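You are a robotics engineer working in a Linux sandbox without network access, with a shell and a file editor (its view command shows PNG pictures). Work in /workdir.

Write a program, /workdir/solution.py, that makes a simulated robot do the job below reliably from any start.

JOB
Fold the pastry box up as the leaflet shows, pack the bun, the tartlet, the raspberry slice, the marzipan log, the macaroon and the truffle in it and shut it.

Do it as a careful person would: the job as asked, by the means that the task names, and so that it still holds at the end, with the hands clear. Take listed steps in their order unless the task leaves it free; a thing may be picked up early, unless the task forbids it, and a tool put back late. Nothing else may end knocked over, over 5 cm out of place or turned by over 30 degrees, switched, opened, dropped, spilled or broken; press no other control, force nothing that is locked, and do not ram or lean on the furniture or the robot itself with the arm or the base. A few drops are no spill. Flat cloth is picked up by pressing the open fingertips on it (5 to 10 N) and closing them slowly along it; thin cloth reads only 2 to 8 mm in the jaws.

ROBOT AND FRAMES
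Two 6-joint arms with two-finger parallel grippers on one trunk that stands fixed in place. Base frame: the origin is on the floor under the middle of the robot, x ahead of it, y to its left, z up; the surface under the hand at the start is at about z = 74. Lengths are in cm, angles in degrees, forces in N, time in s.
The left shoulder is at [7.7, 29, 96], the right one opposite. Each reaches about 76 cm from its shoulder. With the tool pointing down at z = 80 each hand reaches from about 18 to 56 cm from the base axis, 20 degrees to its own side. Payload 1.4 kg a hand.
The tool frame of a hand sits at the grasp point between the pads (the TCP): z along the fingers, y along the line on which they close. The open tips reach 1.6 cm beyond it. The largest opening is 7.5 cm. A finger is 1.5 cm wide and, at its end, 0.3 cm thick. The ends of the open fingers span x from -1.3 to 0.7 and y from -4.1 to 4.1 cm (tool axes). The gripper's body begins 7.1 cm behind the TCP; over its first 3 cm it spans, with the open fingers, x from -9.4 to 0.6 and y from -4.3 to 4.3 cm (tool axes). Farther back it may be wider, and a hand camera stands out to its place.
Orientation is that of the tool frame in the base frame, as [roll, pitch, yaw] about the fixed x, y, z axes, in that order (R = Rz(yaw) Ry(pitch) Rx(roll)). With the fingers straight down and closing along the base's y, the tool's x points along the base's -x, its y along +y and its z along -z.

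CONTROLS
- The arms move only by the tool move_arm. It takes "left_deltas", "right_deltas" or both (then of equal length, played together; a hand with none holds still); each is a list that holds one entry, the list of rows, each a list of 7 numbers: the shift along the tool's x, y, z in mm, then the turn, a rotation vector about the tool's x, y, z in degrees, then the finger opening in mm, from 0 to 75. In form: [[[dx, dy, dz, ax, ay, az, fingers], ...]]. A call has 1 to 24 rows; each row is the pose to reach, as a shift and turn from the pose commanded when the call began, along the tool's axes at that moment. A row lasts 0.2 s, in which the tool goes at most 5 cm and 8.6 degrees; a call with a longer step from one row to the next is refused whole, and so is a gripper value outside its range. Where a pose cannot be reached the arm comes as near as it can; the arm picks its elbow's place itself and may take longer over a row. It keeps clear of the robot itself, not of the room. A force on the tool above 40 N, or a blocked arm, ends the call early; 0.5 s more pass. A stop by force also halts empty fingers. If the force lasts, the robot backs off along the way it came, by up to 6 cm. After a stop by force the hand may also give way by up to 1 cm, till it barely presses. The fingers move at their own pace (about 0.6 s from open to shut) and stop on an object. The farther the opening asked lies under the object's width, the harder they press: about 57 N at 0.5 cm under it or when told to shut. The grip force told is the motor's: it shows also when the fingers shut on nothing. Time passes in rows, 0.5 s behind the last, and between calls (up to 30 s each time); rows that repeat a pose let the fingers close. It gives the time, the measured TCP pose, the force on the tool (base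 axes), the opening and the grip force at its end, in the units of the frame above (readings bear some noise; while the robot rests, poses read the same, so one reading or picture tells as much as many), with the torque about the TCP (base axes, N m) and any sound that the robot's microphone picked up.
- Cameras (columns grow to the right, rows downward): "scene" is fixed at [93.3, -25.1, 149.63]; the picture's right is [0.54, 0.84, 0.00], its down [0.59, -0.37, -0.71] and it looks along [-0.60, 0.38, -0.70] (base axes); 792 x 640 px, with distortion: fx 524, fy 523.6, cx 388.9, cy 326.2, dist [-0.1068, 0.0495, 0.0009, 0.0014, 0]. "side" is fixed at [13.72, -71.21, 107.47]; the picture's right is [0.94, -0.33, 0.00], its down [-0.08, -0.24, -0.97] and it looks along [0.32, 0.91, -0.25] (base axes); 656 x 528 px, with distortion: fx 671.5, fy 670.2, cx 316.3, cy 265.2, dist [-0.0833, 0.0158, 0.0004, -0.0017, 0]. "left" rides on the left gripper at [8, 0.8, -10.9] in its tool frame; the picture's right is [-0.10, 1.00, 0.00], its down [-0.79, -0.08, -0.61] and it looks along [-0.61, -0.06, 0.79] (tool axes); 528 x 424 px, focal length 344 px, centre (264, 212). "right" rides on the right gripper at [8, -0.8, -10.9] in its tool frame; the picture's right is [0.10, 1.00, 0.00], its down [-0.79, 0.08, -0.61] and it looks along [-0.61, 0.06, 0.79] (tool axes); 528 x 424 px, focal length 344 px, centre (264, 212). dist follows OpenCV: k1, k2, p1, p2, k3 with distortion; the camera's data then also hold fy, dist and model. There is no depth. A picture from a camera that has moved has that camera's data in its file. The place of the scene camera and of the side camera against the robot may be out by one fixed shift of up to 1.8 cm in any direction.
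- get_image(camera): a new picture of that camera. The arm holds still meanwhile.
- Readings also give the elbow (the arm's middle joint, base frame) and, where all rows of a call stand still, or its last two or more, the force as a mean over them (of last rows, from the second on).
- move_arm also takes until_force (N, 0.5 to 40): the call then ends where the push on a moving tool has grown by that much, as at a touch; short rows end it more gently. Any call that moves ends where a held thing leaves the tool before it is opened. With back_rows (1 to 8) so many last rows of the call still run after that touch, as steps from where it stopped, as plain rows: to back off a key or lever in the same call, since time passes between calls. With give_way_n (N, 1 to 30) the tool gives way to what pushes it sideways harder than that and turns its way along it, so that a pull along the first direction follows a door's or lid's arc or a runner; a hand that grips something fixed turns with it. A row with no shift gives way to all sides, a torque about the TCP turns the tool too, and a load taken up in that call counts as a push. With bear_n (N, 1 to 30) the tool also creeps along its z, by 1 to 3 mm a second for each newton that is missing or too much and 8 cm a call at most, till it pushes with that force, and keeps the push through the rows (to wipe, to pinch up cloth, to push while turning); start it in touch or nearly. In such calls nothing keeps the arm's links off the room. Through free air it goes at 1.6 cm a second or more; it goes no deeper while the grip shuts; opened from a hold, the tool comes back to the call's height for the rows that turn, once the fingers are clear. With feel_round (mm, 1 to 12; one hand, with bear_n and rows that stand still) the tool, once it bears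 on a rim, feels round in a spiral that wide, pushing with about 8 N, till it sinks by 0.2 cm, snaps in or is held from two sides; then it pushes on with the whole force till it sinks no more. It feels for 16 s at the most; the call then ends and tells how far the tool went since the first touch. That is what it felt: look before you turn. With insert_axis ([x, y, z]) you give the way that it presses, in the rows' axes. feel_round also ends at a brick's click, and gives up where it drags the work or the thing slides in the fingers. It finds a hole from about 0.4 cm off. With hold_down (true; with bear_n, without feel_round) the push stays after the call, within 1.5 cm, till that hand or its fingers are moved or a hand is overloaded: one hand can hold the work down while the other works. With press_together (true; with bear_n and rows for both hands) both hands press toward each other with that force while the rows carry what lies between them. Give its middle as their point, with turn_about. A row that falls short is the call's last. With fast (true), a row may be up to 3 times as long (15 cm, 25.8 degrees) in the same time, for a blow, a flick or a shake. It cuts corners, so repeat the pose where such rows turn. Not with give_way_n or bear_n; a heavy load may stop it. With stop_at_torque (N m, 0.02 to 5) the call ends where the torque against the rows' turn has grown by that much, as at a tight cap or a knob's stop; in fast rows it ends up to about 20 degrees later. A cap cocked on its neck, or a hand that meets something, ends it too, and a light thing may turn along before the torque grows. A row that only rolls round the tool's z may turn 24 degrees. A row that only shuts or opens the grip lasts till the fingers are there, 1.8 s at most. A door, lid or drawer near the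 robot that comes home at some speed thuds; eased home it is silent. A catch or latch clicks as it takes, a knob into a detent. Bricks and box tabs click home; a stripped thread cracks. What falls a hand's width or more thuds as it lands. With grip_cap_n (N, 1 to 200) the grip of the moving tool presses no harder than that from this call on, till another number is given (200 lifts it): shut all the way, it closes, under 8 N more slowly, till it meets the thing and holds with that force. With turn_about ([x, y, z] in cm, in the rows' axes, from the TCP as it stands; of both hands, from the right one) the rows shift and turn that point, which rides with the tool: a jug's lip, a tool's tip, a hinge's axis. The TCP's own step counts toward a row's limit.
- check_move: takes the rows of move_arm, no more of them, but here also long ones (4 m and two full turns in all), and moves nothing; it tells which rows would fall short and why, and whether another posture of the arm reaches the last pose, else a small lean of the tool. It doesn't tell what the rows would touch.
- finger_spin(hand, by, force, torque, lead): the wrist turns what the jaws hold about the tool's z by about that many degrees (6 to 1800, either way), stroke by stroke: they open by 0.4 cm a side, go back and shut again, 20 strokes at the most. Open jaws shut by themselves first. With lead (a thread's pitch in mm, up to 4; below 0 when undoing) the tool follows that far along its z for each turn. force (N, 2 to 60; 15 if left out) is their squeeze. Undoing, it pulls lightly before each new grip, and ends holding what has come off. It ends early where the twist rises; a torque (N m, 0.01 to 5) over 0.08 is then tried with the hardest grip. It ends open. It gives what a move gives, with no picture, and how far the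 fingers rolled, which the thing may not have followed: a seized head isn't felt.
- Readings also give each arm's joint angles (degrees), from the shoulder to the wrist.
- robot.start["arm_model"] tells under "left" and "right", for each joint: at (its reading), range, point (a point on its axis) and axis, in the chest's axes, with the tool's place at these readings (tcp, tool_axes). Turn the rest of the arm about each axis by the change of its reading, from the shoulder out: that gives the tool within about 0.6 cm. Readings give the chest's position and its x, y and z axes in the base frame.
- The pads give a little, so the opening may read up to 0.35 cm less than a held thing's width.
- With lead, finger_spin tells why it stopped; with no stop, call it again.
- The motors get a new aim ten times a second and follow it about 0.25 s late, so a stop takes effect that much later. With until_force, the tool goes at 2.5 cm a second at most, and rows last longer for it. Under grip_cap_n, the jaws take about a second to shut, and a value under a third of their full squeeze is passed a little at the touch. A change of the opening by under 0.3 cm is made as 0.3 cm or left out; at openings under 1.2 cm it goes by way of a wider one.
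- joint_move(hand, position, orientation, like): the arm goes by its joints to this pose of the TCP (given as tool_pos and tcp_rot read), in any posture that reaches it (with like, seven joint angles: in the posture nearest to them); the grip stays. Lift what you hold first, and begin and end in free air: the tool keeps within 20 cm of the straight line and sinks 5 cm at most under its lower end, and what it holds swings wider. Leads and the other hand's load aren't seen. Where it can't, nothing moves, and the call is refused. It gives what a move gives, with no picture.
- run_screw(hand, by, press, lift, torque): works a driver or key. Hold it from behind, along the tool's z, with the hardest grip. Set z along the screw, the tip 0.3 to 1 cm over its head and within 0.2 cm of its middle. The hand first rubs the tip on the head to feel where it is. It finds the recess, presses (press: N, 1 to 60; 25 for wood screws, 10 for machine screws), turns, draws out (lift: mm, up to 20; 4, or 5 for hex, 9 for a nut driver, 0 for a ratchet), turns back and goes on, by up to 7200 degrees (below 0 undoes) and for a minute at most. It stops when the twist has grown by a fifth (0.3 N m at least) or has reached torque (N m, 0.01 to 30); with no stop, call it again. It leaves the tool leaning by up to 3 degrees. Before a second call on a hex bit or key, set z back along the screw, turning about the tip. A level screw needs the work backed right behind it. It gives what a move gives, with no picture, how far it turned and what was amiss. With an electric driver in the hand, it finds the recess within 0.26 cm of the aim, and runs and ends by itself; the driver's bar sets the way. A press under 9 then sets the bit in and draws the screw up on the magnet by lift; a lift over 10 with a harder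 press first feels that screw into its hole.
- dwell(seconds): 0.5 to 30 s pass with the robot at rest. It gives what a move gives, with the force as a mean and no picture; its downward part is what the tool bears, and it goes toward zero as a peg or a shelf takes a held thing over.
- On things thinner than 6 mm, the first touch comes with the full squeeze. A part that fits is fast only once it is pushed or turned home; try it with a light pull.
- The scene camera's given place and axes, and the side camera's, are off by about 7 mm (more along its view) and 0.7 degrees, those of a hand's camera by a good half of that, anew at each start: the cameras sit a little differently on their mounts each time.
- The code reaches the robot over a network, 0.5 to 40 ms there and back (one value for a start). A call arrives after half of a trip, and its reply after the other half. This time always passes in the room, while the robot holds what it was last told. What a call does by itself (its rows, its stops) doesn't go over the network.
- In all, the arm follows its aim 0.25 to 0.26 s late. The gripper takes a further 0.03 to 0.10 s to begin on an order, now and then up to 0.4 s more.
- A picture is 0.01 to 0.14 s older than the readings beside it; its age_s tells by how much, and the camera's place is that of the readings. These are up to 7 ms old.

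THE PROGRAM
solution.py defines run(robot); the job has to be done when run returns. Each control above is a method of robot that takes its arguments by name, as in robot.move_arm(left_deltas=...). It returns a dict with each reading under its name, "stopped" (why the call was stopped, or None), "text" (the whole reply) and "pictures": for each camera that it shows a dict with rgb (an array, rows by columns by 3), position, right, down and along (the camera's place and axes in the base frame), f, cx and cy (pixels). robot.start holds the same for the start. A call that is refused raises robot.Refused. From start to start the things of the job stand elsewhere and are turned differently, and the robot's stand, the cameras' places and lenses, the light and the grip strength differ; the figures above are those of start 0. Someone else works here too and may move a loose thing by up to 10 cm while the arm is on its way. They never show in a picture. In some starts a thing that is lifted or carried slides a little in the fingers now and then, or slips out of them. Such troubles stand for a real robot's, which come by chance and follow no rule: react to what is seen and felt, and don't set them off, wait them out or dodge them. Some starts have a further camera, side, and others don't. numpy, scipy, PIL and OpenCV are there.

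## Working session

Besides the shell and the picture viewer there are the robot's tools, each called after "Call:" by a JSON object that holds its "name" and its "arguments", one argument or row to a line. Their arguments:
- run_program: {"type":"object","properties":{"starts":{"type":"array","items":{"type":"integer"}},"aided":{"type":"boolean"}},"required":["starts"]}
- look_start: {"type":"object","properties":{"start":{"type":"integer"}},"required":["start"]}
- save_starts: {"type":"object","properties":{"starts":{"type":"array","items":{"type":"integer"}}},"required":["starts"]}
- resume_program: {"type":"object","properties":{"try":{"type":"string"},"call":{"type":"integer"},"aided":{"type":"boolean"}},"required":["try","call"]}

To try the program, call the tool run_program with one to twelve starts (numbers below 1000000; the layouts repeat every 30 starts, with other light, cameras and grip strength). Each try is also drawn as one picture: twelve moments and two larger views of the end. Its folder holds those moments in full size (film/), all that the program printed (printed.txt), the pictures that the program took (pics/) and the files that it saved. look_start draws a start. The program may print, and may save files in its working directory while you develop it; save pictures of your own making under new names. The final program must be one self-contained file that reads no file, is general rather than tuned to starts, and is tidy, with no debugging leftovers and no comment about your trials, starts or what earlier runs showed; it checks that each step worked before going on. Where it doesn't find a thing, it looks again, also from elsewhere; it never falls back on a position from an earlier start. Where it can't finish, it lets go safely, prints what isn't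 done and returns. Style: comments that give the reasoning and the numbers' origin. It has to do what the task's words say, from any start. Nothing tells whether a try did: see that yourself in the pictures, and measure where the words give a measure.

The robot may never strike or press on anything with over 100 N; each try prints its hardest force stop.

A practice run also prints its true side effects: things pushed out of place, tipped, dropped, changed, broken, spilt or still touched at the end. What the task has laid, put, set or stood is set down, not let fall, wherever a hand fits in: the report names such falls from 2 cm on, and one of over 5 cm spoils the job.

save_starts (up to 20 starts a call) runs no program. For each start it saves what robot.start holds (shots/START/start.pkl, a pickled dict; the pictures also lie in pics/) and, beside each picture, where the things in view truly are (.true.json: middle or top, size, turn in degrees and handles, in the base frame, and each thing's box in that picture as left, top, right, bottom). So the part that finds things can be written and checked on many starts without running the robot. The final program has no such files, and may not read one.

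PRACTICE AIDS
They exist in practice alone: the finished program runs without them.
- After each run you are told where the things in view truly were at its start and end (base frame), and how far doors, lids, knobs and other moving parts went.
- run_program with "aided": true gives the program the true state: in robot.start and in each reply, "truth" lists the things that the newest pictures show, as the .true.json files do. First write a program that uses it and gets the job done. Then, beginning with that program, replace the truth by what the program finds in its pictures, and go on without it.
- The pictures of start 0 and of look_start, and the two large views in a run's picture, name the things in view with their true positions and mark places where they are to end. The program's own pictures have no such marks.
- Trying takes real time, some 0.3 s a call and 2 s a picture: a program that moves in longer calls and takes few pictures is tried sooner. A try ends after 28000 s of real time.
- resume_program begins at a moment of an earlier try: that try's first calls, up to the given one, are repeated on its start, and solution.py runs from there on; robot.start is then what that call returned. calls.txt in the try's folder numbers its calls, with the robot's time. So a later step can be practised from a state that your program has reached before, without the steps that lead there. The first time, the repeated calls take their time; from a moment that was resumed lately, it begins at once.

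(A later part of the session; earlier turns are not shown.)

```bash
cd /workdir && ls && wc -l src/* dev/* && cat src/00_head.py src/10_arm.py
```

```text
dev
out.txt
pics
runs
shots
solution.py
src
start0
    70 src/00_head.py
   202 src/10_arm.py
   134 src/20_model.py
   200 src/30_vision.py
    57 src/40_calibrate.py
   137 src/50_fold.py
     7 dev/build.py
    10 dev/cal1.py
    25 dev/cal2.py
    29 dev/cal3.py
    17 dev/cmds.py
     8 dev/draw.py
    31 dev/dv.py
    19 dev/e1.py
     8 dev/e10.py
    18 dev/e11.py
    22 dev/e2.py
    26 dev/e3.py
    43 dev/e4.py
    26 dev/e5.py
    44 dev/e6.py
     6 dev/e7.py
     9 dev/e8.py
    11 dev/e9.py
    15 dev/fitk.py
    28 dev/kin0.py
   106 dev/lib0.py
    98 dev/lib1.py
    57 dev/lib2.py
    13 dev/mont.py
    16 dev/off.py
    22 dev/rect0.py
    16 dev/rect1.py
    12 dev/rect2.py
    12 dev/stops.py
    13 dev/t1.py
    12 dev/t2.py
    19 dev/t3.py
    12 dev/top.py
   144 dev/vis0.py
    63 dev/wrap.py
    35 dev/x1.py
    23 dev/x2.py
  1875 total
"""Fold the pastry box, pack six pastries in it and shut it.

Units are cm, degrees, N and N m.  A hand's pose is that of the point midway between the ends of its
fingertips, in the base frame, as corrected by the calibration that the program makes at its start.
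"""
from collections import namedtuple

import cv2
import numpy as np
from scipy.ndimage import distance_transform_edt
from scipy.sparse import coo_matrix
from scipy.sparse.csgraph import dijkstra
from scipy.spatial.transform import Rotation

TABLE = 74.0                      # the task's figure; the calibration takes up what it is out by
X, Y, UP = np.eye(3)
DOWN = np.diag([-1.0, 1.0, -1.0])  # the tool's axes with the fingers straight down


class Trouble(Exception):
    """A step went wrong in a way that another attempt may mend."""


class GiveUp(Exception):
    """The job can't be finished."""


def unit(v):
    v = np.asarray(v, float)
    return v / np.linalg.norm(v)


def turn(axis, degrees):
    return cv2.Rodrigues(np.radians(degrees) * np.asarray(axis, float))[0]


def turn_vector(R):
    return Rotation.from_matrix(R).as_rotvec(degrees=True)


def yaw_turns(degrees):
    """Turns about the vertical, for an array of angles."""
    c, s = np.cos(np.radians(degrees)), np.sin(np.radians(degrees))
    o = np.zeros_like(c)
    return np.stack([c, -s, o, s, c, o, o, o, o + 1], -1).reshape(np.shape(c) + (3, 3))


def sin(degrees):
    return np.sin(np.radians(degrees))


def cos(degrees):
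    return np.cos(np.radians(degrees))


def wrap(degrees):
    return (degrees + 180) % 360 - 180


def grid(*axes):
    """All combinations of the given values, one to a row."""
    return np.stack(np.meshgrid(*axes, indexing="ij"), -1).reshape(-1, len(axes))


def pointing_down(closing):
    """The tool's axes with the fingers straight down, closing along the given level direction."""
    y = unit(closing)
    return np.column_stack([np.cross(y, -UP), y, -UP])


# ---------------------------------------------------------------------------------------- the arms

# Link sizes are those of the robot's arm model.  The arm is a turret, three parallel pitch joints
# and a two-joint wrist; the fingertips lie 4.4 cm off the last joint's axis.
UPPER_ARM, FOREARM, WRIST_DROP = 26.4, np.array([24.5, 0, 6.0]), 7.4
WRIST_TO_TIP = np.array([4.4, 0, 18.23])
TCP_TO_TIP = np.array([0, 0, 1.6])
STRETCH = 51.3                                         # shoulder to pitch joint, just short of straight
RANGE = np.array([[-140, -88, -88, -178, -88, -118], [140, 118, 85, -4, 88, 118.0]])
STIFFNESS = np.array([80, 80, 80, 10, 10, 10.0])       # N m/rad: joint lag against the force read

# The left hand's camera in the tool frame (from the tips); the right one is its mirror image.
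CAMERA_PLACE = np.array([8.01, 0.79, -12.54])
CAMERA_AXES = np.array([[-.0975, .9952, 0], [-.7869, -.077, -.6122], [-.6093, -.0598, .7907]]).T

# What the calibration seeks, and how large each part is apt to be: six joint offsets, a shift of
# the arm's foot, and a shift and a turn of the camera on its mount.
CALIBRATION_SPREAD = np.array([.5, .7, .7, 3, 2, 4, 1.5, 1.5, .8, .4, .4, .4, .4, .4, .4])

# A pose to reach with an opening in cm, and the force (acting at a point) and moment that the hand
# is to exert there.
Step = namedtuple("Step", "tip R opening force at moment", defaults=(None, None, None))


def chain(foot, q):
    """Tip pose, joint axes and points on them, for the joint angles q."""
    R = turn(UP, q[0])
    p = foot + R @ (2 * X)
    axes, points = [UP], [foot]
    for angle, link in zip(q[1:4], (UPPER_ARM * UP, FOREARM, -WRIST_DROP * UP)):
        axes.append(R[:, 1])
        points.append(p)
        R = R @ turn(Y, angle)
        p = p + R @ link
    axes.append(R[:, 0])
    R = R @ turn(X, q[4])
    axes.append(R[:, 2])
    R = R @ turn(UP, q[5]) @ DOWN
    return p + R @ WRIST_TO_TIP, R, np.array(axes), np.array(points + [p, p])


def solve_chain(foot, tip, R):
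    """Joint angles for tip poses (arrays of them, too) and the stretch that they ask of the arm."""
    w = tip - R @ WRIST_TO_TIP - foot
    turret = np.degrees(np.arctan2(w[..., 1], w[..., 0]))
    M = yaw_turns(-turret) @ R @ DOWN
    pitch = np.degrees(np.arctan2(M[..., 0, 2], M[..., 2, 2]))
    sway = np.degrees(np.arcsin(np.clip(-M[..., 1, 2], -1, 1)))
    spin = np.degrees(np.arctan2(M[..., 1, 0], M[..., 1, 1]))
    out = np.hypot(w[..., 0], w[..., 1]) - 2 + WRIST_DROP * sin(pitch)
    up = w[..., 2] + WRIST_DROP * cos(pitch)
    stretch, fore = np.hypot(out, up), np.linalg.norm(FOREARM)
    bend = np.arccos(np.clip((stretch ** 2 - UPPER_ARM ** 2 - fore ** 2) / (2 * UPPER_ARM * fore), -1, 1))
    shoulder = np.degrees(np.arctan2(out, up) - np.arctan2(fore * np.sin(bend), UPPER_ARM + fore * np.cos(bend)))
    elbow = np.degrees(bend - np.arctan2(FOREARM[0], FOREARM[2]))
    return np.stack([turret, shoulder, elbow, pitch - shoulder - elbow, sway, spin], -1), stretch


class Arm:
    """One arm: its readings, its calibration and the pose that it was last told."""

    def __init__(self, side, start):
        self.side = side
        sign = 1 if side == "left" else -1
        self.foot = np.array([6, 30 * sign, 95.99])
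        self.camera_place = CAMERA_PLACE * [1, sign, 1]
        self.camera_axes = CAMERA_AXES * np.outer([1, sign, 1], [sign, 1, 1])
        self.calibration = np.zeros(15)
        self.read(start)
        self.aim = self.read_pose
        self.aim_opening = min(self.opening, 7.5)

    def read(self, reply):
        get = lambda name: reply[f"{self.side}_{name}"]
        R = Rotation.from_euler("xyz", get("tcp_rot"), degrees=True).as_matrix()
        self.read_pose = np.array(get("tool_pos")), R
        self.joints = solve_chain(self.foot, self.read_pose[0] + R @ TCP_TO_TIP, R)[0]
        self.opening, self.grip, self.force = get("opening"), get("grasp_force"), np.array(get("force"))

    def pose(self, joints=None, calibration=None):
        c = self.calibration if calibration is None else calibration
        return chain(self.foot + c[6:9], (self.joints if joints is None else joints) + c[:6])[:2]

    def camera(self, joints=None, calibration=None):
        c = self.calibration if calibration is None else calibration
        tip, R = self.pose(joints, c)
        return tip + R @ (self.camera_place + c[9:12]), R @ turn(c[12:], 1) @ self.camera_axes

    def joints_for(self, tip, R):
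        q, stretch = solve_chain(self.foot + self.calibration[6:9], tip, R)
        return q - self.calibration[:6], stretch

    def margin(self, tip, R):
        """How far poses lie within the arm's range, in degrees (1 cm of stretch counts as 4)."""
        q, stretch = self.joints_for(tip, R)
        low, high = self.limits()
        return np.minimum(4 * (STRETCH - stretch), np.minimum(q - low, high - q).min(-1))

    def limits(self):
        """The stops hold for the true angles, and the controller minds them in the read ones."""
        return RANGE[0] - np.minimum(self.calibration[:6], 0), RANGE[1] - np.maximum(self.calibration[:6], 0)

    def strain(self, step):
        """How far a step's force puts the command from the hand.  At about 1 the arm counts as blocked."""
        (p, R), (p0, R0) = self.command(step), self.command(step._replace(force=None))
        return max(np.linalg.norm(p - p0) / 15, np.linalg.norm(turn_vector(R @ R0.T)) / 28)

    def command(self, step):
        """The TCP pose to ask for.  The joints are springs, so a force is had by aiming each joint
        beyond its place by the torque that the force needs there."""
        q = self.joints_for(step.tip, step.R)[0]
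        if step.force is not None:
            _, _, axes, points = chain(self.foot + self.calibration[6:9], q + self.calibration[:6])
            at = step.tip if step.at is None else step.at
            torque = np.cross(axes, at - points) @ step.force / 100
            if step.moment is not None:
                torque = torque + axes @ step.moment
            q = q + np.degrees(torque / STIFFNESS)
        tip, R = chain(self.foot, q)[:2]
        return tip - R @ TCP_TO_TIP, R

    def rows(self, steps, pace):
        """Steps cut into rows; a pace of 1 is just under the limit of 5 cm and 8.6 degrees a row."""
        (p0, R0), rows = self.aim, []
        for step in steps:
            p, R = self.command(step)
            change = turn_vector(R0.T @ R)
            count = int(max(np.linalg.norm(p - p0) / 4.7, np.linalg.norm(change) / 8.2) / pace) + 1
            rows += [(p0 + (p - p0) * k / count, R0 @ turn(change, k / count), step.opening)
                     for k in range(1, count + 1)]
            p0, R0 = p, R
        return rows


class Body:
    """Both arms, and the calls that move them."""

    def __init__(self, robot):
        self.robot = robot
        self.left, self.right = Arm("left", robot.start), Arm("right", robot.start)
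        self.heard = ""

    def take(self, reply):
        self.left.read(reply)
        self.right.read(reply)
        self.heard += reply["text"]
        return reply

    def move(self, arm, steps, pace=0.7, **options):
        """Runs one arm through the steps.  A stop or a pose out of reach is Trouble."""
        rows = arm.rows(steps, pace)
        for first in range(0, len(rows), 24):
            part, (p0, R0) = rows[first:first + 24], arm.aim
            deltas = [[*map(float, 10 * R0.T @ (p - p0)), *map(float, turn_vector(R0.T @ R)),
                       float(np.clip(10 * opening, 0, 75))] for p, R, opening in part]
            reply = self.take(self.robot.move_arm(**{arm.side + "_deltas": [deltas]}, **options))
            arm.aim, arm.aim_opening = part[-1][:2], part[-1][2]
            short = "out of reach" in reply["text"]
            if reply["stopped"] or short:
                arm.aim = arm.read_pose
                raise Trouble(reply["stopped"] or f"the {arm.side} hand fell short of a pose")

    def settle(self, arm, step):
        """Friction leaves the wrist joints up to 2 degrees short.  Aiming as far beyond brings them
        home, and the same friction then keeps them there."""
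        goal = arm.joints_for(step.tip, step.R)[0]
        if np.linalg.norm(arm.pose()[0] - step.tip) > 0.25 or abs(goal - arm.joints).max() > 1:
            beyond = Step(*arm.pose(goal + np.clip(goal - arm.joints, -3, 3)), step.opening)
            self.move(arm, [beyond] * 3 + [step])

    def wait(self, seconds):
        reply = self.take(self.robot.dwell(seconds=seconds))
        if reply["stopped"]:
            for arm in (self.left, self.right):
                if arm.side in reply["stopped"]:
                    arm.aim = arm.read_pose
            raise Trouble(reply["stopped"])

    def travel(self, arm, goal, height=11.0, **options):
        """To a pose by way of a safe height over the table.  The wrist joints go straight to their
        new angles, so that the last one unwinds the way that it can."""
        (tip, R), level = arm.pose(), TABLE + height
        over = lambda p: np.array([p[0], p[1], max(p[2], level)])
        low, high = arm.limits()

        def reachable(p, R):
            """A leaning hand may have to come more upright at that height."""
            for _ in range(15):
                if arm.margin(p, R) > 2 or arm.joints_for(p, R)[0][3] < -60:
                    break
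                R = turn(unit(np.cross(p - arm.foot, UP) * [1, 1, 0]), 3) @ R
            return np.clip(arm.joints_for(p, R)[0], low + 2, high - 2)

        q0, q1 = reachable(over(tip), R), reachable(over(goal.tip), goal.R)
        count = int(max(np.abs(q1 - q0).max() / 5.5, np.linalg.norm(goal.tip - tip) / 3.5)) + 1
        steps = [Step(*arm.pose(q0), arm.aim_opening)]
        for share in np.arange(1, count + 1) / count:
            p, R = arm.pose(q0 + (q1 - q0) * share)
            steps.append(Step(*arm.pose(reachable(over(p), R)), goal.opening))
        self.move(arm, steps + [goal], pace=1, **options)
```

```bash
cd /workdir && cat src/20_model.py src/50_fold.py
```

```text
# ----------------------------------------------------------------------------------------- the box

# The blank as measured in the hand cameras' pictures.  Its frame lies in the middle of the base,
# halfway through the 0.3 cm card, with y toward the lid.
HALF_CARD = 0.15
Panel = namedtuple("Panel", "parent crease outward outline")


def mirrored(points):
    return [(-x, y) for x, y in points[::-1]]


def symmetric(*points):
    return list(points) + mirrored(points)


PANELS = {
    "base": Panel(None, (0, 0), (0, 1), symmetric((9.15, -8.15), (9.15, 8.15))),
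    "front wall": Panel("base", (0, -8.15), (0, -1), symmetric((9.27, -12.96), (9.27, -8.15))),
    "wall top": Panel("front wall", (0, -12.96), (0, -1), symmetric((8.85, -13.64), (8.85, -12.96))),
    "inner wall": Panel("wall top", (0, -13.64), (0, -1), symmetric((8.6, -18.33), (8.85, -13.64))),
    "back wall": Panel("base", (0, 8.15), (0, 1), symmetric((9.15, 8.15), (9.15, 12.95))),
    "lid": Panel("back wall", (0, 12.95), (0, 1), symmetric((8.67, 12.95), (8.67, 28.3))),
    "lid flap": Panel("lid", (0, 28.3), (0, 1), symmetric((8.15, 28.3), (7.07, 32.27))),
}
for _name, _sign, _flip in (("right", 1, list), ("left", -1, mirrored)):
    PANELS[_name + " side"] = Panel("base", (9.15 * _sign, 0), (_sign, 0), _flip(
        [(9.15, -7.82), (13.95, -7.82), (13.95, 7.82), (9.15, 7.82)]))
    PANELS[_name + " front ear"] = Panel(_name + " side", (11.6 * _sign, -7.82), (0, -1), _flip(
        [(9.45, -7.82), (9.45, -13.82), (12.8, -13.82), (13.77, -11.8), (13.77, -7.82)]))
    PANELS[_name + " back ear"] = Panel(_name + " side", (11.6 * _sign, 7.82), (0, 1), _flip(
        [(13.77, 7.82), (13.77, 11.3), (12.8, 13.32), (9.45, 13.32), (9.45, 7.82)]))
    PANELS[_name + " lid wing"] = Panel("lid", (8.67 * _sign, 21.9), (_sign, 0), _flip(
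        [(8.67, 13.6), (9.5, 13.75), (10.4, 14.5), (11.65, 15.95), (12.63, 17.9), (12.63, 25.95), (8.67, 27.65)]))
NAMES = list(PANELS)
CUT, CREASE, SLOT = range(3)


def crease_of(name):
    """A point on a panel's crease, the direction into the panel and the axis that folds it up."""
    point, outward = (np.array([*v, 0.0]) for v in PANELS[name][1:3])
    return point, outward, np.cross(outward, UP)


def placements(angles):
    """Each panel's turn and shift from where it lies in the flat blank."""
    placed = {"base": (np.eye(3), np.zeros(3))}
    for name in NAMES[1:]:
        point, _, axis = crease_of(name)
        R, (parent_R, parent_t) = turn(axis, angles[name]), placed[PANELS[name].parent]
        placed[name] = parent_R @ R, parent_t + parent_R @ (point - R @ point)
    return tuple(np.array([placed[name][k] for name in NAMES]) for k in (0, 1))


def make_marks(spacing=0.6):
    """Points along all that shows as a line: cut edges, creases and the two slots."""
    def on_crease(name, q):
        point, outward, axis = (v[:2] for v in crease_of(name))
        along = np.array(PANELS[name].outline) @ axis
        return abs((q - point) @ outward) < 1e-6 and along.min() <= q @ axis <= along.max()

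    lines = [(0, SLOT, (x - 1.6, -7.53), (x + 1.6, -7.53)) for x in (-5, 5)]
    for index, (name, panel) in enumerate(PANELS.items()):
        for a, b in zip(panel.outline, panel.outline[1:] + panel.outline[:1]):
            middle = np.add(a, b) / 2
            if panel.parent and on_crease(name, middle):
                if name not in ("wall top", "inner wall"):    # these two blur into one broad line
                    lines.append((index, CREASE, a, b))
            elif not any(PANELS[other].parent == name and on_crease(other, middle) for other in NAMES):
                lines.append((index, CUT, a, b))
    rows = []
    for index, kind, a, b in lines:
        a, b = np.array([*a, 0.0]), np.array([*b, 0.0])
        count = int(np.linalg.norm(b - a) / spacing)
        rows += [[index, kind, *(a + (b - a) * (k + 0.5) / count), *unit(b - a)] for k in range(count)]
    rows = np.array(rows)
    return rows[:, 0].astype(int), rows[:, 1].astype(int), rows[:, 2:5], rows[:, 5:8]


def half_planes(outline):
    corners = np.array(outline)
    sides = np.roll(corners, -1, 0) - corners
    normals = np.c_[sides[:, 1], -sides[:, 0]] / np.linalg.norm(sides, axis=1)[:, None]
    return normals, (normals * corners).sum(1)


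MARK_PANEL, MARK_KIND, MARK_POINT, MARK_ALONG = make_marks()
BOUNDS = [half_planes(panel.outline) for panel in PANELS.values()]


def ray_hits(eye, points, turns, shifts):
    """At what share of the way from the eye to each point each panel is met (inf where it isn't)."""
    shares = np.full((len(NAMES), len(points)), np.inf)
    for index, (normals, limits) in enumerate(BOUNDS):
        start, ways = (eye - shifts[index]) @ turns[index], (points - eye) @ turns[index]
        share = -start[2] / np.where(abs(ways[:, 2]) < 1e-9, 1e-9, ways[:, 2])
        inside = ((start[:2] + share[:, None] * ways[:, :2]) @ normals.T - limits).max(1) < 0.05
        shares[index] = np.where(inside & (share > 0), share, np.inf)
    return shares


class Box:
    """Where the box is believed to be (x, y, yaw) and how far each crease is folded."""

    def __init__(self, place, angles=None):
        self.place = np.array(place, float)
        self.angles = dict(angles or dict.fromkeys(NAMES, 0.0))

    def copy(self):
        return Box(self.place, self.angles)

    @property
    def R(self):
        return turn(UP, self.place[2])

    @property
    def origin(self):
        return np.array([*self.place[:2], TABLE + HALF_CARD])

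    def point(self, local):
        return self.origin + np.asarray(local, float) @ self.R.T

    def step(self, step):
        """A step given in the box's frame, in the base frame."""
        turned = lambda v: None if v is None else self.R @ v
        return Step(self.point(step.tip), self.R @ step.R, step.opening, turned(step.force),
                    None if step.at is None else self.point(step.at), turned(step.moment))

    def marks(self, points=MARK_POINT, panels=MARK_PANEL):
        """Points of the flat blank, where the folds have taken them (in the box's frame)."""
        turns, shifts = placements(self.angles)
        return np.einsum("nij,nj->ni", turns[panels], points) + shifts[panels]


# ----------------------------------------------------------------------------------------- folding

FREE_GRIP = 200                  # the cap that lifts the cap


def sink(press):
    """How far below the surface the tips read under a press: the pads and the links give."""
    return 0.2 + 0.022 * press


class Hinge:
    """Poses about a crease, in the box's frame.  The flat flap lies along `out` from `point`; the
    hand closes across the crease, with its outer finger on the flap's side."""

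    def __init__(self, point, out, flip):
        self.point, self.out, self.flip = np.array(point, float), np.array(out, float), flip
        self.axis = np.cross(self.out, UP)

    def step(self, u, z, roll, opening, anchor=0.0, press=0.0, share=None):
        """The hand rolled so that its outer finger rises.  The point that lies u outward of the crease
        and z above it is the inner tip (anchor -1), the outer one (1) or between; `share` says the same
        of where the hand presses down."""
        R = turn(self.axis, roll) @ pointing_down(self.flip * self.out)
        half = self.flip * R[:, 1] * opening / 2
        tip = self.point + u * self.out + z * UP - anchor * half
        return Step(tip, R, opening, -press * UP, tip + (anchor if share is None else share) * half * (1 + 0.4 / max(opening, 2)))

    def gripping(self, angle, opening, depth=1.3, press=0.0):
        """The hand lined up with the flap at this angle, its tips `depth` from the crease."""
        step = self.step(depth * cos(angle), depth * sin(angle), angle - 90, opening, press=press)
        return step._replace(at=self.point)


def act(job, arm, steps, pace=0.7, **options):
    job.move(arm, [job.box.step(step) for step in steps], pace, **options)


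def approach(job, arm, step, **options):
    job.travel(arm, job.box.step(step), **options)
    job.settle(arm, job.box.step(step))


def pinch_step(hinge, angle, inside, roll, opening, share=-1.0, inward=6):
    """The inner tip presses on the base.  Its friction and the arm's inward push bear the squeeze, until
    the flap is steep enough (35 degrees) to stop that tip in the corner."""
    flat = np.clip((35 - angle - 1.3 * roll) / 10, 0, 1)
    press = 17 + 5 * flat
    step = hinge.step(-inside, HALF_CARD - sink(press) + 0.3 * sin(max(roll, 0)), roll, opening, -1, press, share)
    return step._replace(force=step.force - inward * flat * hinge.out)


def pinch_up(job, arm, hinge, length, angle, top=32, inside=0.7):
    """Lifts a flap that lies on the table.  The inner tip holds the blank down just inside the crease,
    the outer one squeezes on the flap's edge, and the hand rolls about the inner one.  Tells the last
    roll at which the flap was held."""
    def feasible(roll):
        step = job.box.step(pinch_step(hinge, angle, inside, roll, length + inside))
        return arm.strain(step) < 0.9 and arm.margin(step.tip, step.R) > 3

    top = next((roll - 2 for roll in range(12, top + 1, 2) if not feasible(roll)), top)
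    level = -2.3                                          # the inner tip stands on card, the outer on the table
    landing, snug, shut = max(7.5 - length * cos(angle) - 0.7, inside), min(length + inside, 7.5), length - 0.8
    approach(job, arm, hinge.step(-landing, 1.2, level, 7.5, -1), grip_cap_n=FREE_GRIP)
    act(job, arm, [hinge.step(-landing, 0, level, 7.5, -1), pinch_step(hinge, 0, landing, level, 7.5, -0.65, 0)], 0.2)
    act(job, arm, [pinch_step(hinge, 0, inside, -3, snug, -0.65, 0)] * 3)
    act(job, arm, [pinch_step(hinge, 0, inside, -3, snug, -0.65)._replace(opening=shut)] * 4, 0.3, grip_cap_n=12)
    held = 0
    for roll in np.linspace(0, top, int(top / 12) + 2)[1:]:
        inside = max(arm.opening - length, 0)
        act(job, arm, [pinch_step(hinge, angle, inside, roll, arm.opening)._replace(opening=shut)], 0.15)
        if arm.grip < 2:
            break
        job.wait(5 if roll == top else 1.5)               # the crease takes a set in about 2 s
        held = roll
    # The press goes first: opening under it would wedge the inner tip into the table.
    act(job, arm, [hinge.step(-inside, 0.1, roll, arm.opening, -1)._replace(opening=shut)], 0.4)
    act(job, arm, [hinge.step(-inside - 0.3, 0.8, roll, 6.5, -1), hinge.step(-2, 2, 0, 7.5, -1)], grip_cap_n=FREE_GRIP)
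    return held


def overfold(job, arm, hinge, length, angle, top, hold=8):
    """Takes a raised flap by its faces and folds it far past its aim, since it springs back by 40 %.
    Pressing down at the crease keeps the rest of the box from tipping up."""
    within = lambda step: arm.margin(*job.box.step(step)[:2]) > 3
    lean = next((a for a in np.arange(np.clip(70 - angle, 0, 25), 0, -2) if within(hinge.step(length, 3, -a, 5, 1))), 0)
    # The outer tip goes as far under the flap as the table lets it.
    overlap = min(length * sin(angle) / cos(lean) - 0.1, length - 1.2)
    u, z = length * cos(angle) - overlap * sin(lean), length * sin(angle) - overlap * cos(lean) - 0.2
    opening = min(overlap * np.tan(np.radians(abs(90 - lean - angle))) + 2.6, 7)
    outside = lambda gap, back: hinge.step(u + gap + back * sin(lean), z + back * cos(lean), -lean, opening, 1)
    approach(job, arm, outside(0.9, overlap + 1))
    act(job, arm, [outside(0.9, 0), outside(0, 0)], 0.3)
    # The shutting fingers draw the flap into line with them, and the blank slides to suit.
    shift = u - z * np.tan(np.radians(lean)) - opening / 2 / cos(lean)
    job.box.place[:2] += (job.box.R @ hinge.out)[:2] * shift
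    depth = length - overlap
    start = (z + opening / 2 * sin(lean)) / cos(lean)
    act(job, arm, [hinge.gripping(90 - lean, 0, start)] * 2 + [hinge.gripping(90 - lean, 0, depth)] * 3)
    if overlap < 2:
        top, hold = min(top, 105), 3                      # too little in hand for the full fold
    top = next(a for a in range(top, 60, -1) if within(hinge.gripping(a, 0, depth)))
    act(job, arm, [hinge.gripping(a, 0, depth, press=6) for a in np.linspace(90 - lean, top, 6)], 0.5)
    job.wait(hold)
    rest = 0.62 * (top - 6)
    act(job, arm, [hinge.gripping(a, 0, depth, press=3) for a in np.linspace(top, rest + 10, 4)]
        + [hinge.gripping(rest + 10, 4, depth)] * 2 + [hinge.gripping(rest + 10, 4, length + 1.5), hinge.gripping(90, 4, 8)])


def ear_step(sx, sy, flip, angle, z, opening, loaded=False):
    corner, along = np.array([9.15 * sx, 7.82 * sy, 0]), turn(UP, angle * sx * sy) @ (sy * Y)
    R = pointing_down(flip * np.cross(UP, along))
    tip = corner + along * (2.2 if flip > 0 else 4.6) + z * UP
    return Step(tip, R, opening, -3 * UP, corner, 0.6 * sy * X) if loaded else Step(tip, R, opening)


def fold_ear(job, arm, sx, sy, flip, top=142, hold=8):
    pose = lambda *a: ear_step(sx, sy, flip, *a)
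    approach(job, arm, pose(0, 7, 3))
    act(job, arm, [pose(0, 1.1, 3)] + [pose(0, 1.1, 0)] * 3)
    act(job, arm, [pose(a, 1.1, 0, True) for a in np.linspace(0, top, 22)])
    job.wait(hold)
    rest = 0.62 * (top - 6)
    act(job, arm, [pose(a, 1.1, 0, True) for a in np.linspace(top, rest, 8)] + [pose(rest, 1.1, 2)] * 3 + [pose(rest, 9, 2)])


def slide(job, arm, hinge, places):
    """Takes the box by a standing side wall and slides it through the places."""
    approach(job, arm, hinge.gripping(90, 4, 8))
    act(job, arm, [hinge.gripping(90, 4, 1.6)] + [hinge.gripping(90, 0, 1.6)] * 3)
    steps, last = [], job.box.place
    for place in places:
        count = int(max(np.linalg.norm((place - last)[:2]) / 1.5, abs(place[2] - last[2]) / 4)) + 1
        steps += [Box(last + (place - last) * k / count).step(hinge.gripping(90, 0, 1.6)) for k in range(1, count + 1)]
        last = place
    job.move(arm, steps)
    job.box.place = last
    act(job, arm, [hinge.gripping(90, 3, 1.6)] * 2 + [hinge.gripping(90, 3, 9)])
```

```bash
cd /workdir && cat dev/build.py dev/wrap.py dev/x1.py
```

```text
import sys,glob,pickle,base64
src=''.join(open(f).read() for f in sorted(glob.glob('/workdir/src/*.py')))
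res=None
if len(sys.argv)>2:
    d=glob.glob(f'/workdir/runs/{sys.argv[2]}*')[0]; n,b=pickle.load(open(d+'/marks.pkl','rb'))[sys.argv[3]]; res=(n,base64.b64encode(b).decode()); print('resume',d.split('/')[-1],n)
code=src+open('/workdir/dev/wrap.py').read()+f'\nRESUME={res!r}\n'+open(f'/workdir/dev/{sys.argv[1]}.py').read()
compile(code,'s','exec'); open('/workdir/solution.py','w').write(code)

# ================= dev only =================
import pickle, base64, time, traceback
np.set_printoptions(precision=2, suppress=True, linewidth=200)
_out=open('out.txt','w')
def say(*a):
    _out.write(' '.join(str(x) for x in a)+'\n'); _out.flush()
SHORT={'front wall':'F','wall top':'T','inner wall':'I','back wall':'B','lid':'L','lid flap':'LF','right side':'rS','left side':'lS','right front ear':'rFE','left front ear':'lFE','right back ear':'rBE','left back ear':'lBE','right lid wing':'rW','left lid wing':'lW'}
class Logged:
    def __init__(s,robot,n0=0):
        s.r=robot; s.start=robot.start; s.Refused=robot.Refused; s.n=n0; s.log=[]; s.T={}; s.shown={}; s.job=None; s.marks={}; s.verbose=True; s.see(robot.start)
    def see(s,rep):
        t=rep.get('truth') or []
        for x in (t if isinstance(t,list) else t['things']): s.T[x['name']]=x
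    def __getattr__(s,name):
        def call(**k):
            rep=getattr(s.r,name)(**k); s.n+=1; s.see(rep); j=s.job
            st=None if j is None or getattr(j,'box',None) is None else dict(place=j.box.place.copy(),angles=dict(j.box.angles),cal=[j.left.calibration.copy(),j.right.calibration.copy()])
            s.log.append((s.n,name,k,dict(rep),st,dict(s.T)))
            if name!='get_image':
                odd=[l for l in rep['text'].split('\n') if l and not l.startswith(('t:','left_','right_','chest','left joints allow','right joints allow','stops so far'))]
                if odd: say('   NOTE',s.n,odd)
                if s.verbose and j is not None and getattr(j,'box',None) is not None:
                    if name=='move_arm': s.sides=[h for h in('left','right') if h+'_deltas' in k]
                    for h in getattr(s,'sides',['left']):
                        arm=getattr(j,h); arm.read(rep); s.line(arm,rep)
            return rep
        return call
    def box(s):
        t=s.T['pastry box']; b=Box((*t['centre'][:2],t['yaw']))
        for n in NAMES[1:]: b.angles[n]=s.T.get('pastry box '+n,{}).get('now',0.)
        return b
    def line(s,arm,rep):
        b=s.box() if 'pastry box' in s.T else s.job.box; tip,R=arm.pose(); p=(tip-b.origin)@b.R; ch=[]
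        if 'pastry box' in s.T:
            for n in NAMES[1:]:
                if abs(b.angles[n]-s.shown.get(n,0))>.7: ch.append(f'{SHORT[n]}={b.angles[n]:.0f}'); s.shown[n]=b.angles[n]
            t=s.T['pastry box']; pl=np.r_[b.place,t['tilt']]
            if np.abs(pl-s.shown.get('pl',0)).max()>.25: ch.append('@%.1f,%.1f,%.1f t%.0f'%tuple(pl)); s.shown['pl']=pl
        z=b.R.T@R[:,2]; f=b.R.T@np.array(rep.get(arm.side+'_mean force',arm.force))
        say(f"{s.n} {arm.side[0]} {p[0]:.1f},{p[1]:.1f},{p[2]:.2f} z{np.degrees(np.arcsin(z[0])):.0f},{np.degrees(np.arcsin(z[1])):.0f} o{arm.opening:.2f} g{arm.grip:.0f} f{f[0]:.0f},{f[1]:.0f},{f[2]:.0f}",*ch)
    def mark(s,name):
        j=s.job; say('== MARK',name,s.n)
        s.marks[name]=(s.n,pickle.dumps(dict(T=s.T,arms=[{k:getattr(a,k) for k in('calibration','aim','aim_opening')} for a in(j.left,j.right)],box=(j.box.place,j.box.angles),extra={k:v for k,v in j.__dict__.items() if k in getattr(j,'KEEP',())})))
def true_look(job,*a,pic=True):
    if pic: job.robot.get_image(camera='left')
    job.box=job.robot.box()
def true_calibrate(job,arm):
    job.robot.verbose=False; box=job.robot.box(); sights=[]; over=np.array([np.clip(box.place[0],31,45),box.place[1] if arm.side=='left' else min(box.place[1],12),TABLE])
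    for step in calibration_steps(arm,over):
        job.travel(arm,step); v=View(job.robot.get_image(camera=arm.side)['pictures'][arm.side],arm); fit=sight_of_blank(v,box,len(sights)>2)
        if fit.support>.7:
            sights.append((v,fit)); arm.calibration,_,m=solve_calibration(arm,sights,box.place,[.01]*3)
    say('cal',arm.side,arm.calibration,m); job.robot.verbose=True
def run(robot):
    r=Logged(robot,RESUME[0] if RESUME else 0); job=(Job if 'Job' in globals() else Body)(r); r.job=job
    if RESUME:
        d=pickle.loads(base64.b64decode(RESUME[1])); r.T={**d['T'],**r.T}
        for a,x in zip((job.left,job.right),d['arms']): a.__dict__.update(x)
        job.box=Box(*d['box']); job.__dict__.update(d['extra'])
    try: main(job)
    except Exception: say(traceback.format_exc()[-900:])
    finally: pickle.dump(r.log,open('log.pkl','wb')); pickle.dump(r.marks,open('marks.pkl','wb'))
def worst(job,arm,steps): return min(arm.margin(*job.box.step(s)[:2]) for s in steps)
def best_hinge(job,arm,p,u):
    hs=[Hinge(p,u,f) for f in(1,-1)]; sc=[worst(job,arm,[h.step(2,0,0,7.5),h.step(0,0,48,4.5,-1),h.gripping(75,0),h.gripping(141,0)]) for h in hs]
    say('flip',np.round(sc)); return hs[int(np.argmax(sc))]
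def rise(job,arm):
    p,R=arm.pose(); job.move(arm,[Step(p+UP,R,arm.aim_opening),Step(p+3*UP,R,7.5)],grip_cap_n=200)
def flap(job,n,p,u,Ln,goal=72,top=141):
    L=job.left; r=job.robot
    say('==',n); h=best_hinge(job,L,p,u)
    for k in range(4):
        if job.box.angles[n]>17: break
        try: pinch_up(job,L,h,Ln,job.box.angles[n])
        except Trouble: rise(job,L)
        true_look(job,pic=False)
    for k in range(3):
        if job.box.angles[n]>goal: break
        overfold(job,L,h,Ln,job.box.angles[n],top); true_look(job)
    r.mark(n); return h
def side(job,n,sx,**k): return flap(job,n,(9.15*sx,0,0),(sx,0,0),4.8,**k)
def to(job,*place,sx=-1):
    v=job.robot.verbose; job.robot.verbose=False
    slide(job,job.left,Hinge((9.15*sx,0,0),(sx,0,0),-sx),[np.array(place,float)]); true_look(job); job.robot.verbose=v; say('slid',job.box.place)
def ears(job):
    L=job.left; r=job.robot
    for sx,sy in((1,1),(-1,1),(-1,-1),(1,-1)):
        sc=[worst(job,L,[ear_step(sx,sy,f,a,1,0) for a in np.linspace(0,142,12)]) for f in(1,-1)]; say('== ear',sx,sy,np.round(sc))
        fold_ear(job,L,sx,sy,(1,-1)[int(np.argmax(sc))]); true_look(job)
    r.mark('ears')
def begin(job):
    job.box=job.robot.box(); job.travel(job.right,Step(np.array([25,-35,98.]),DOWN,7.5))
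    true_calibrate(job,job.left); job.robot.mark('cal')
#MAIN
def main(job):
    true_look(job); to(job,38,29,0); side(job,'left side',-1,goal=76)
    to(job,34,29,0); side(job,'right side',1); to(job,39,29,0); ears(job); job.robot.get_image(camera='scene')
```

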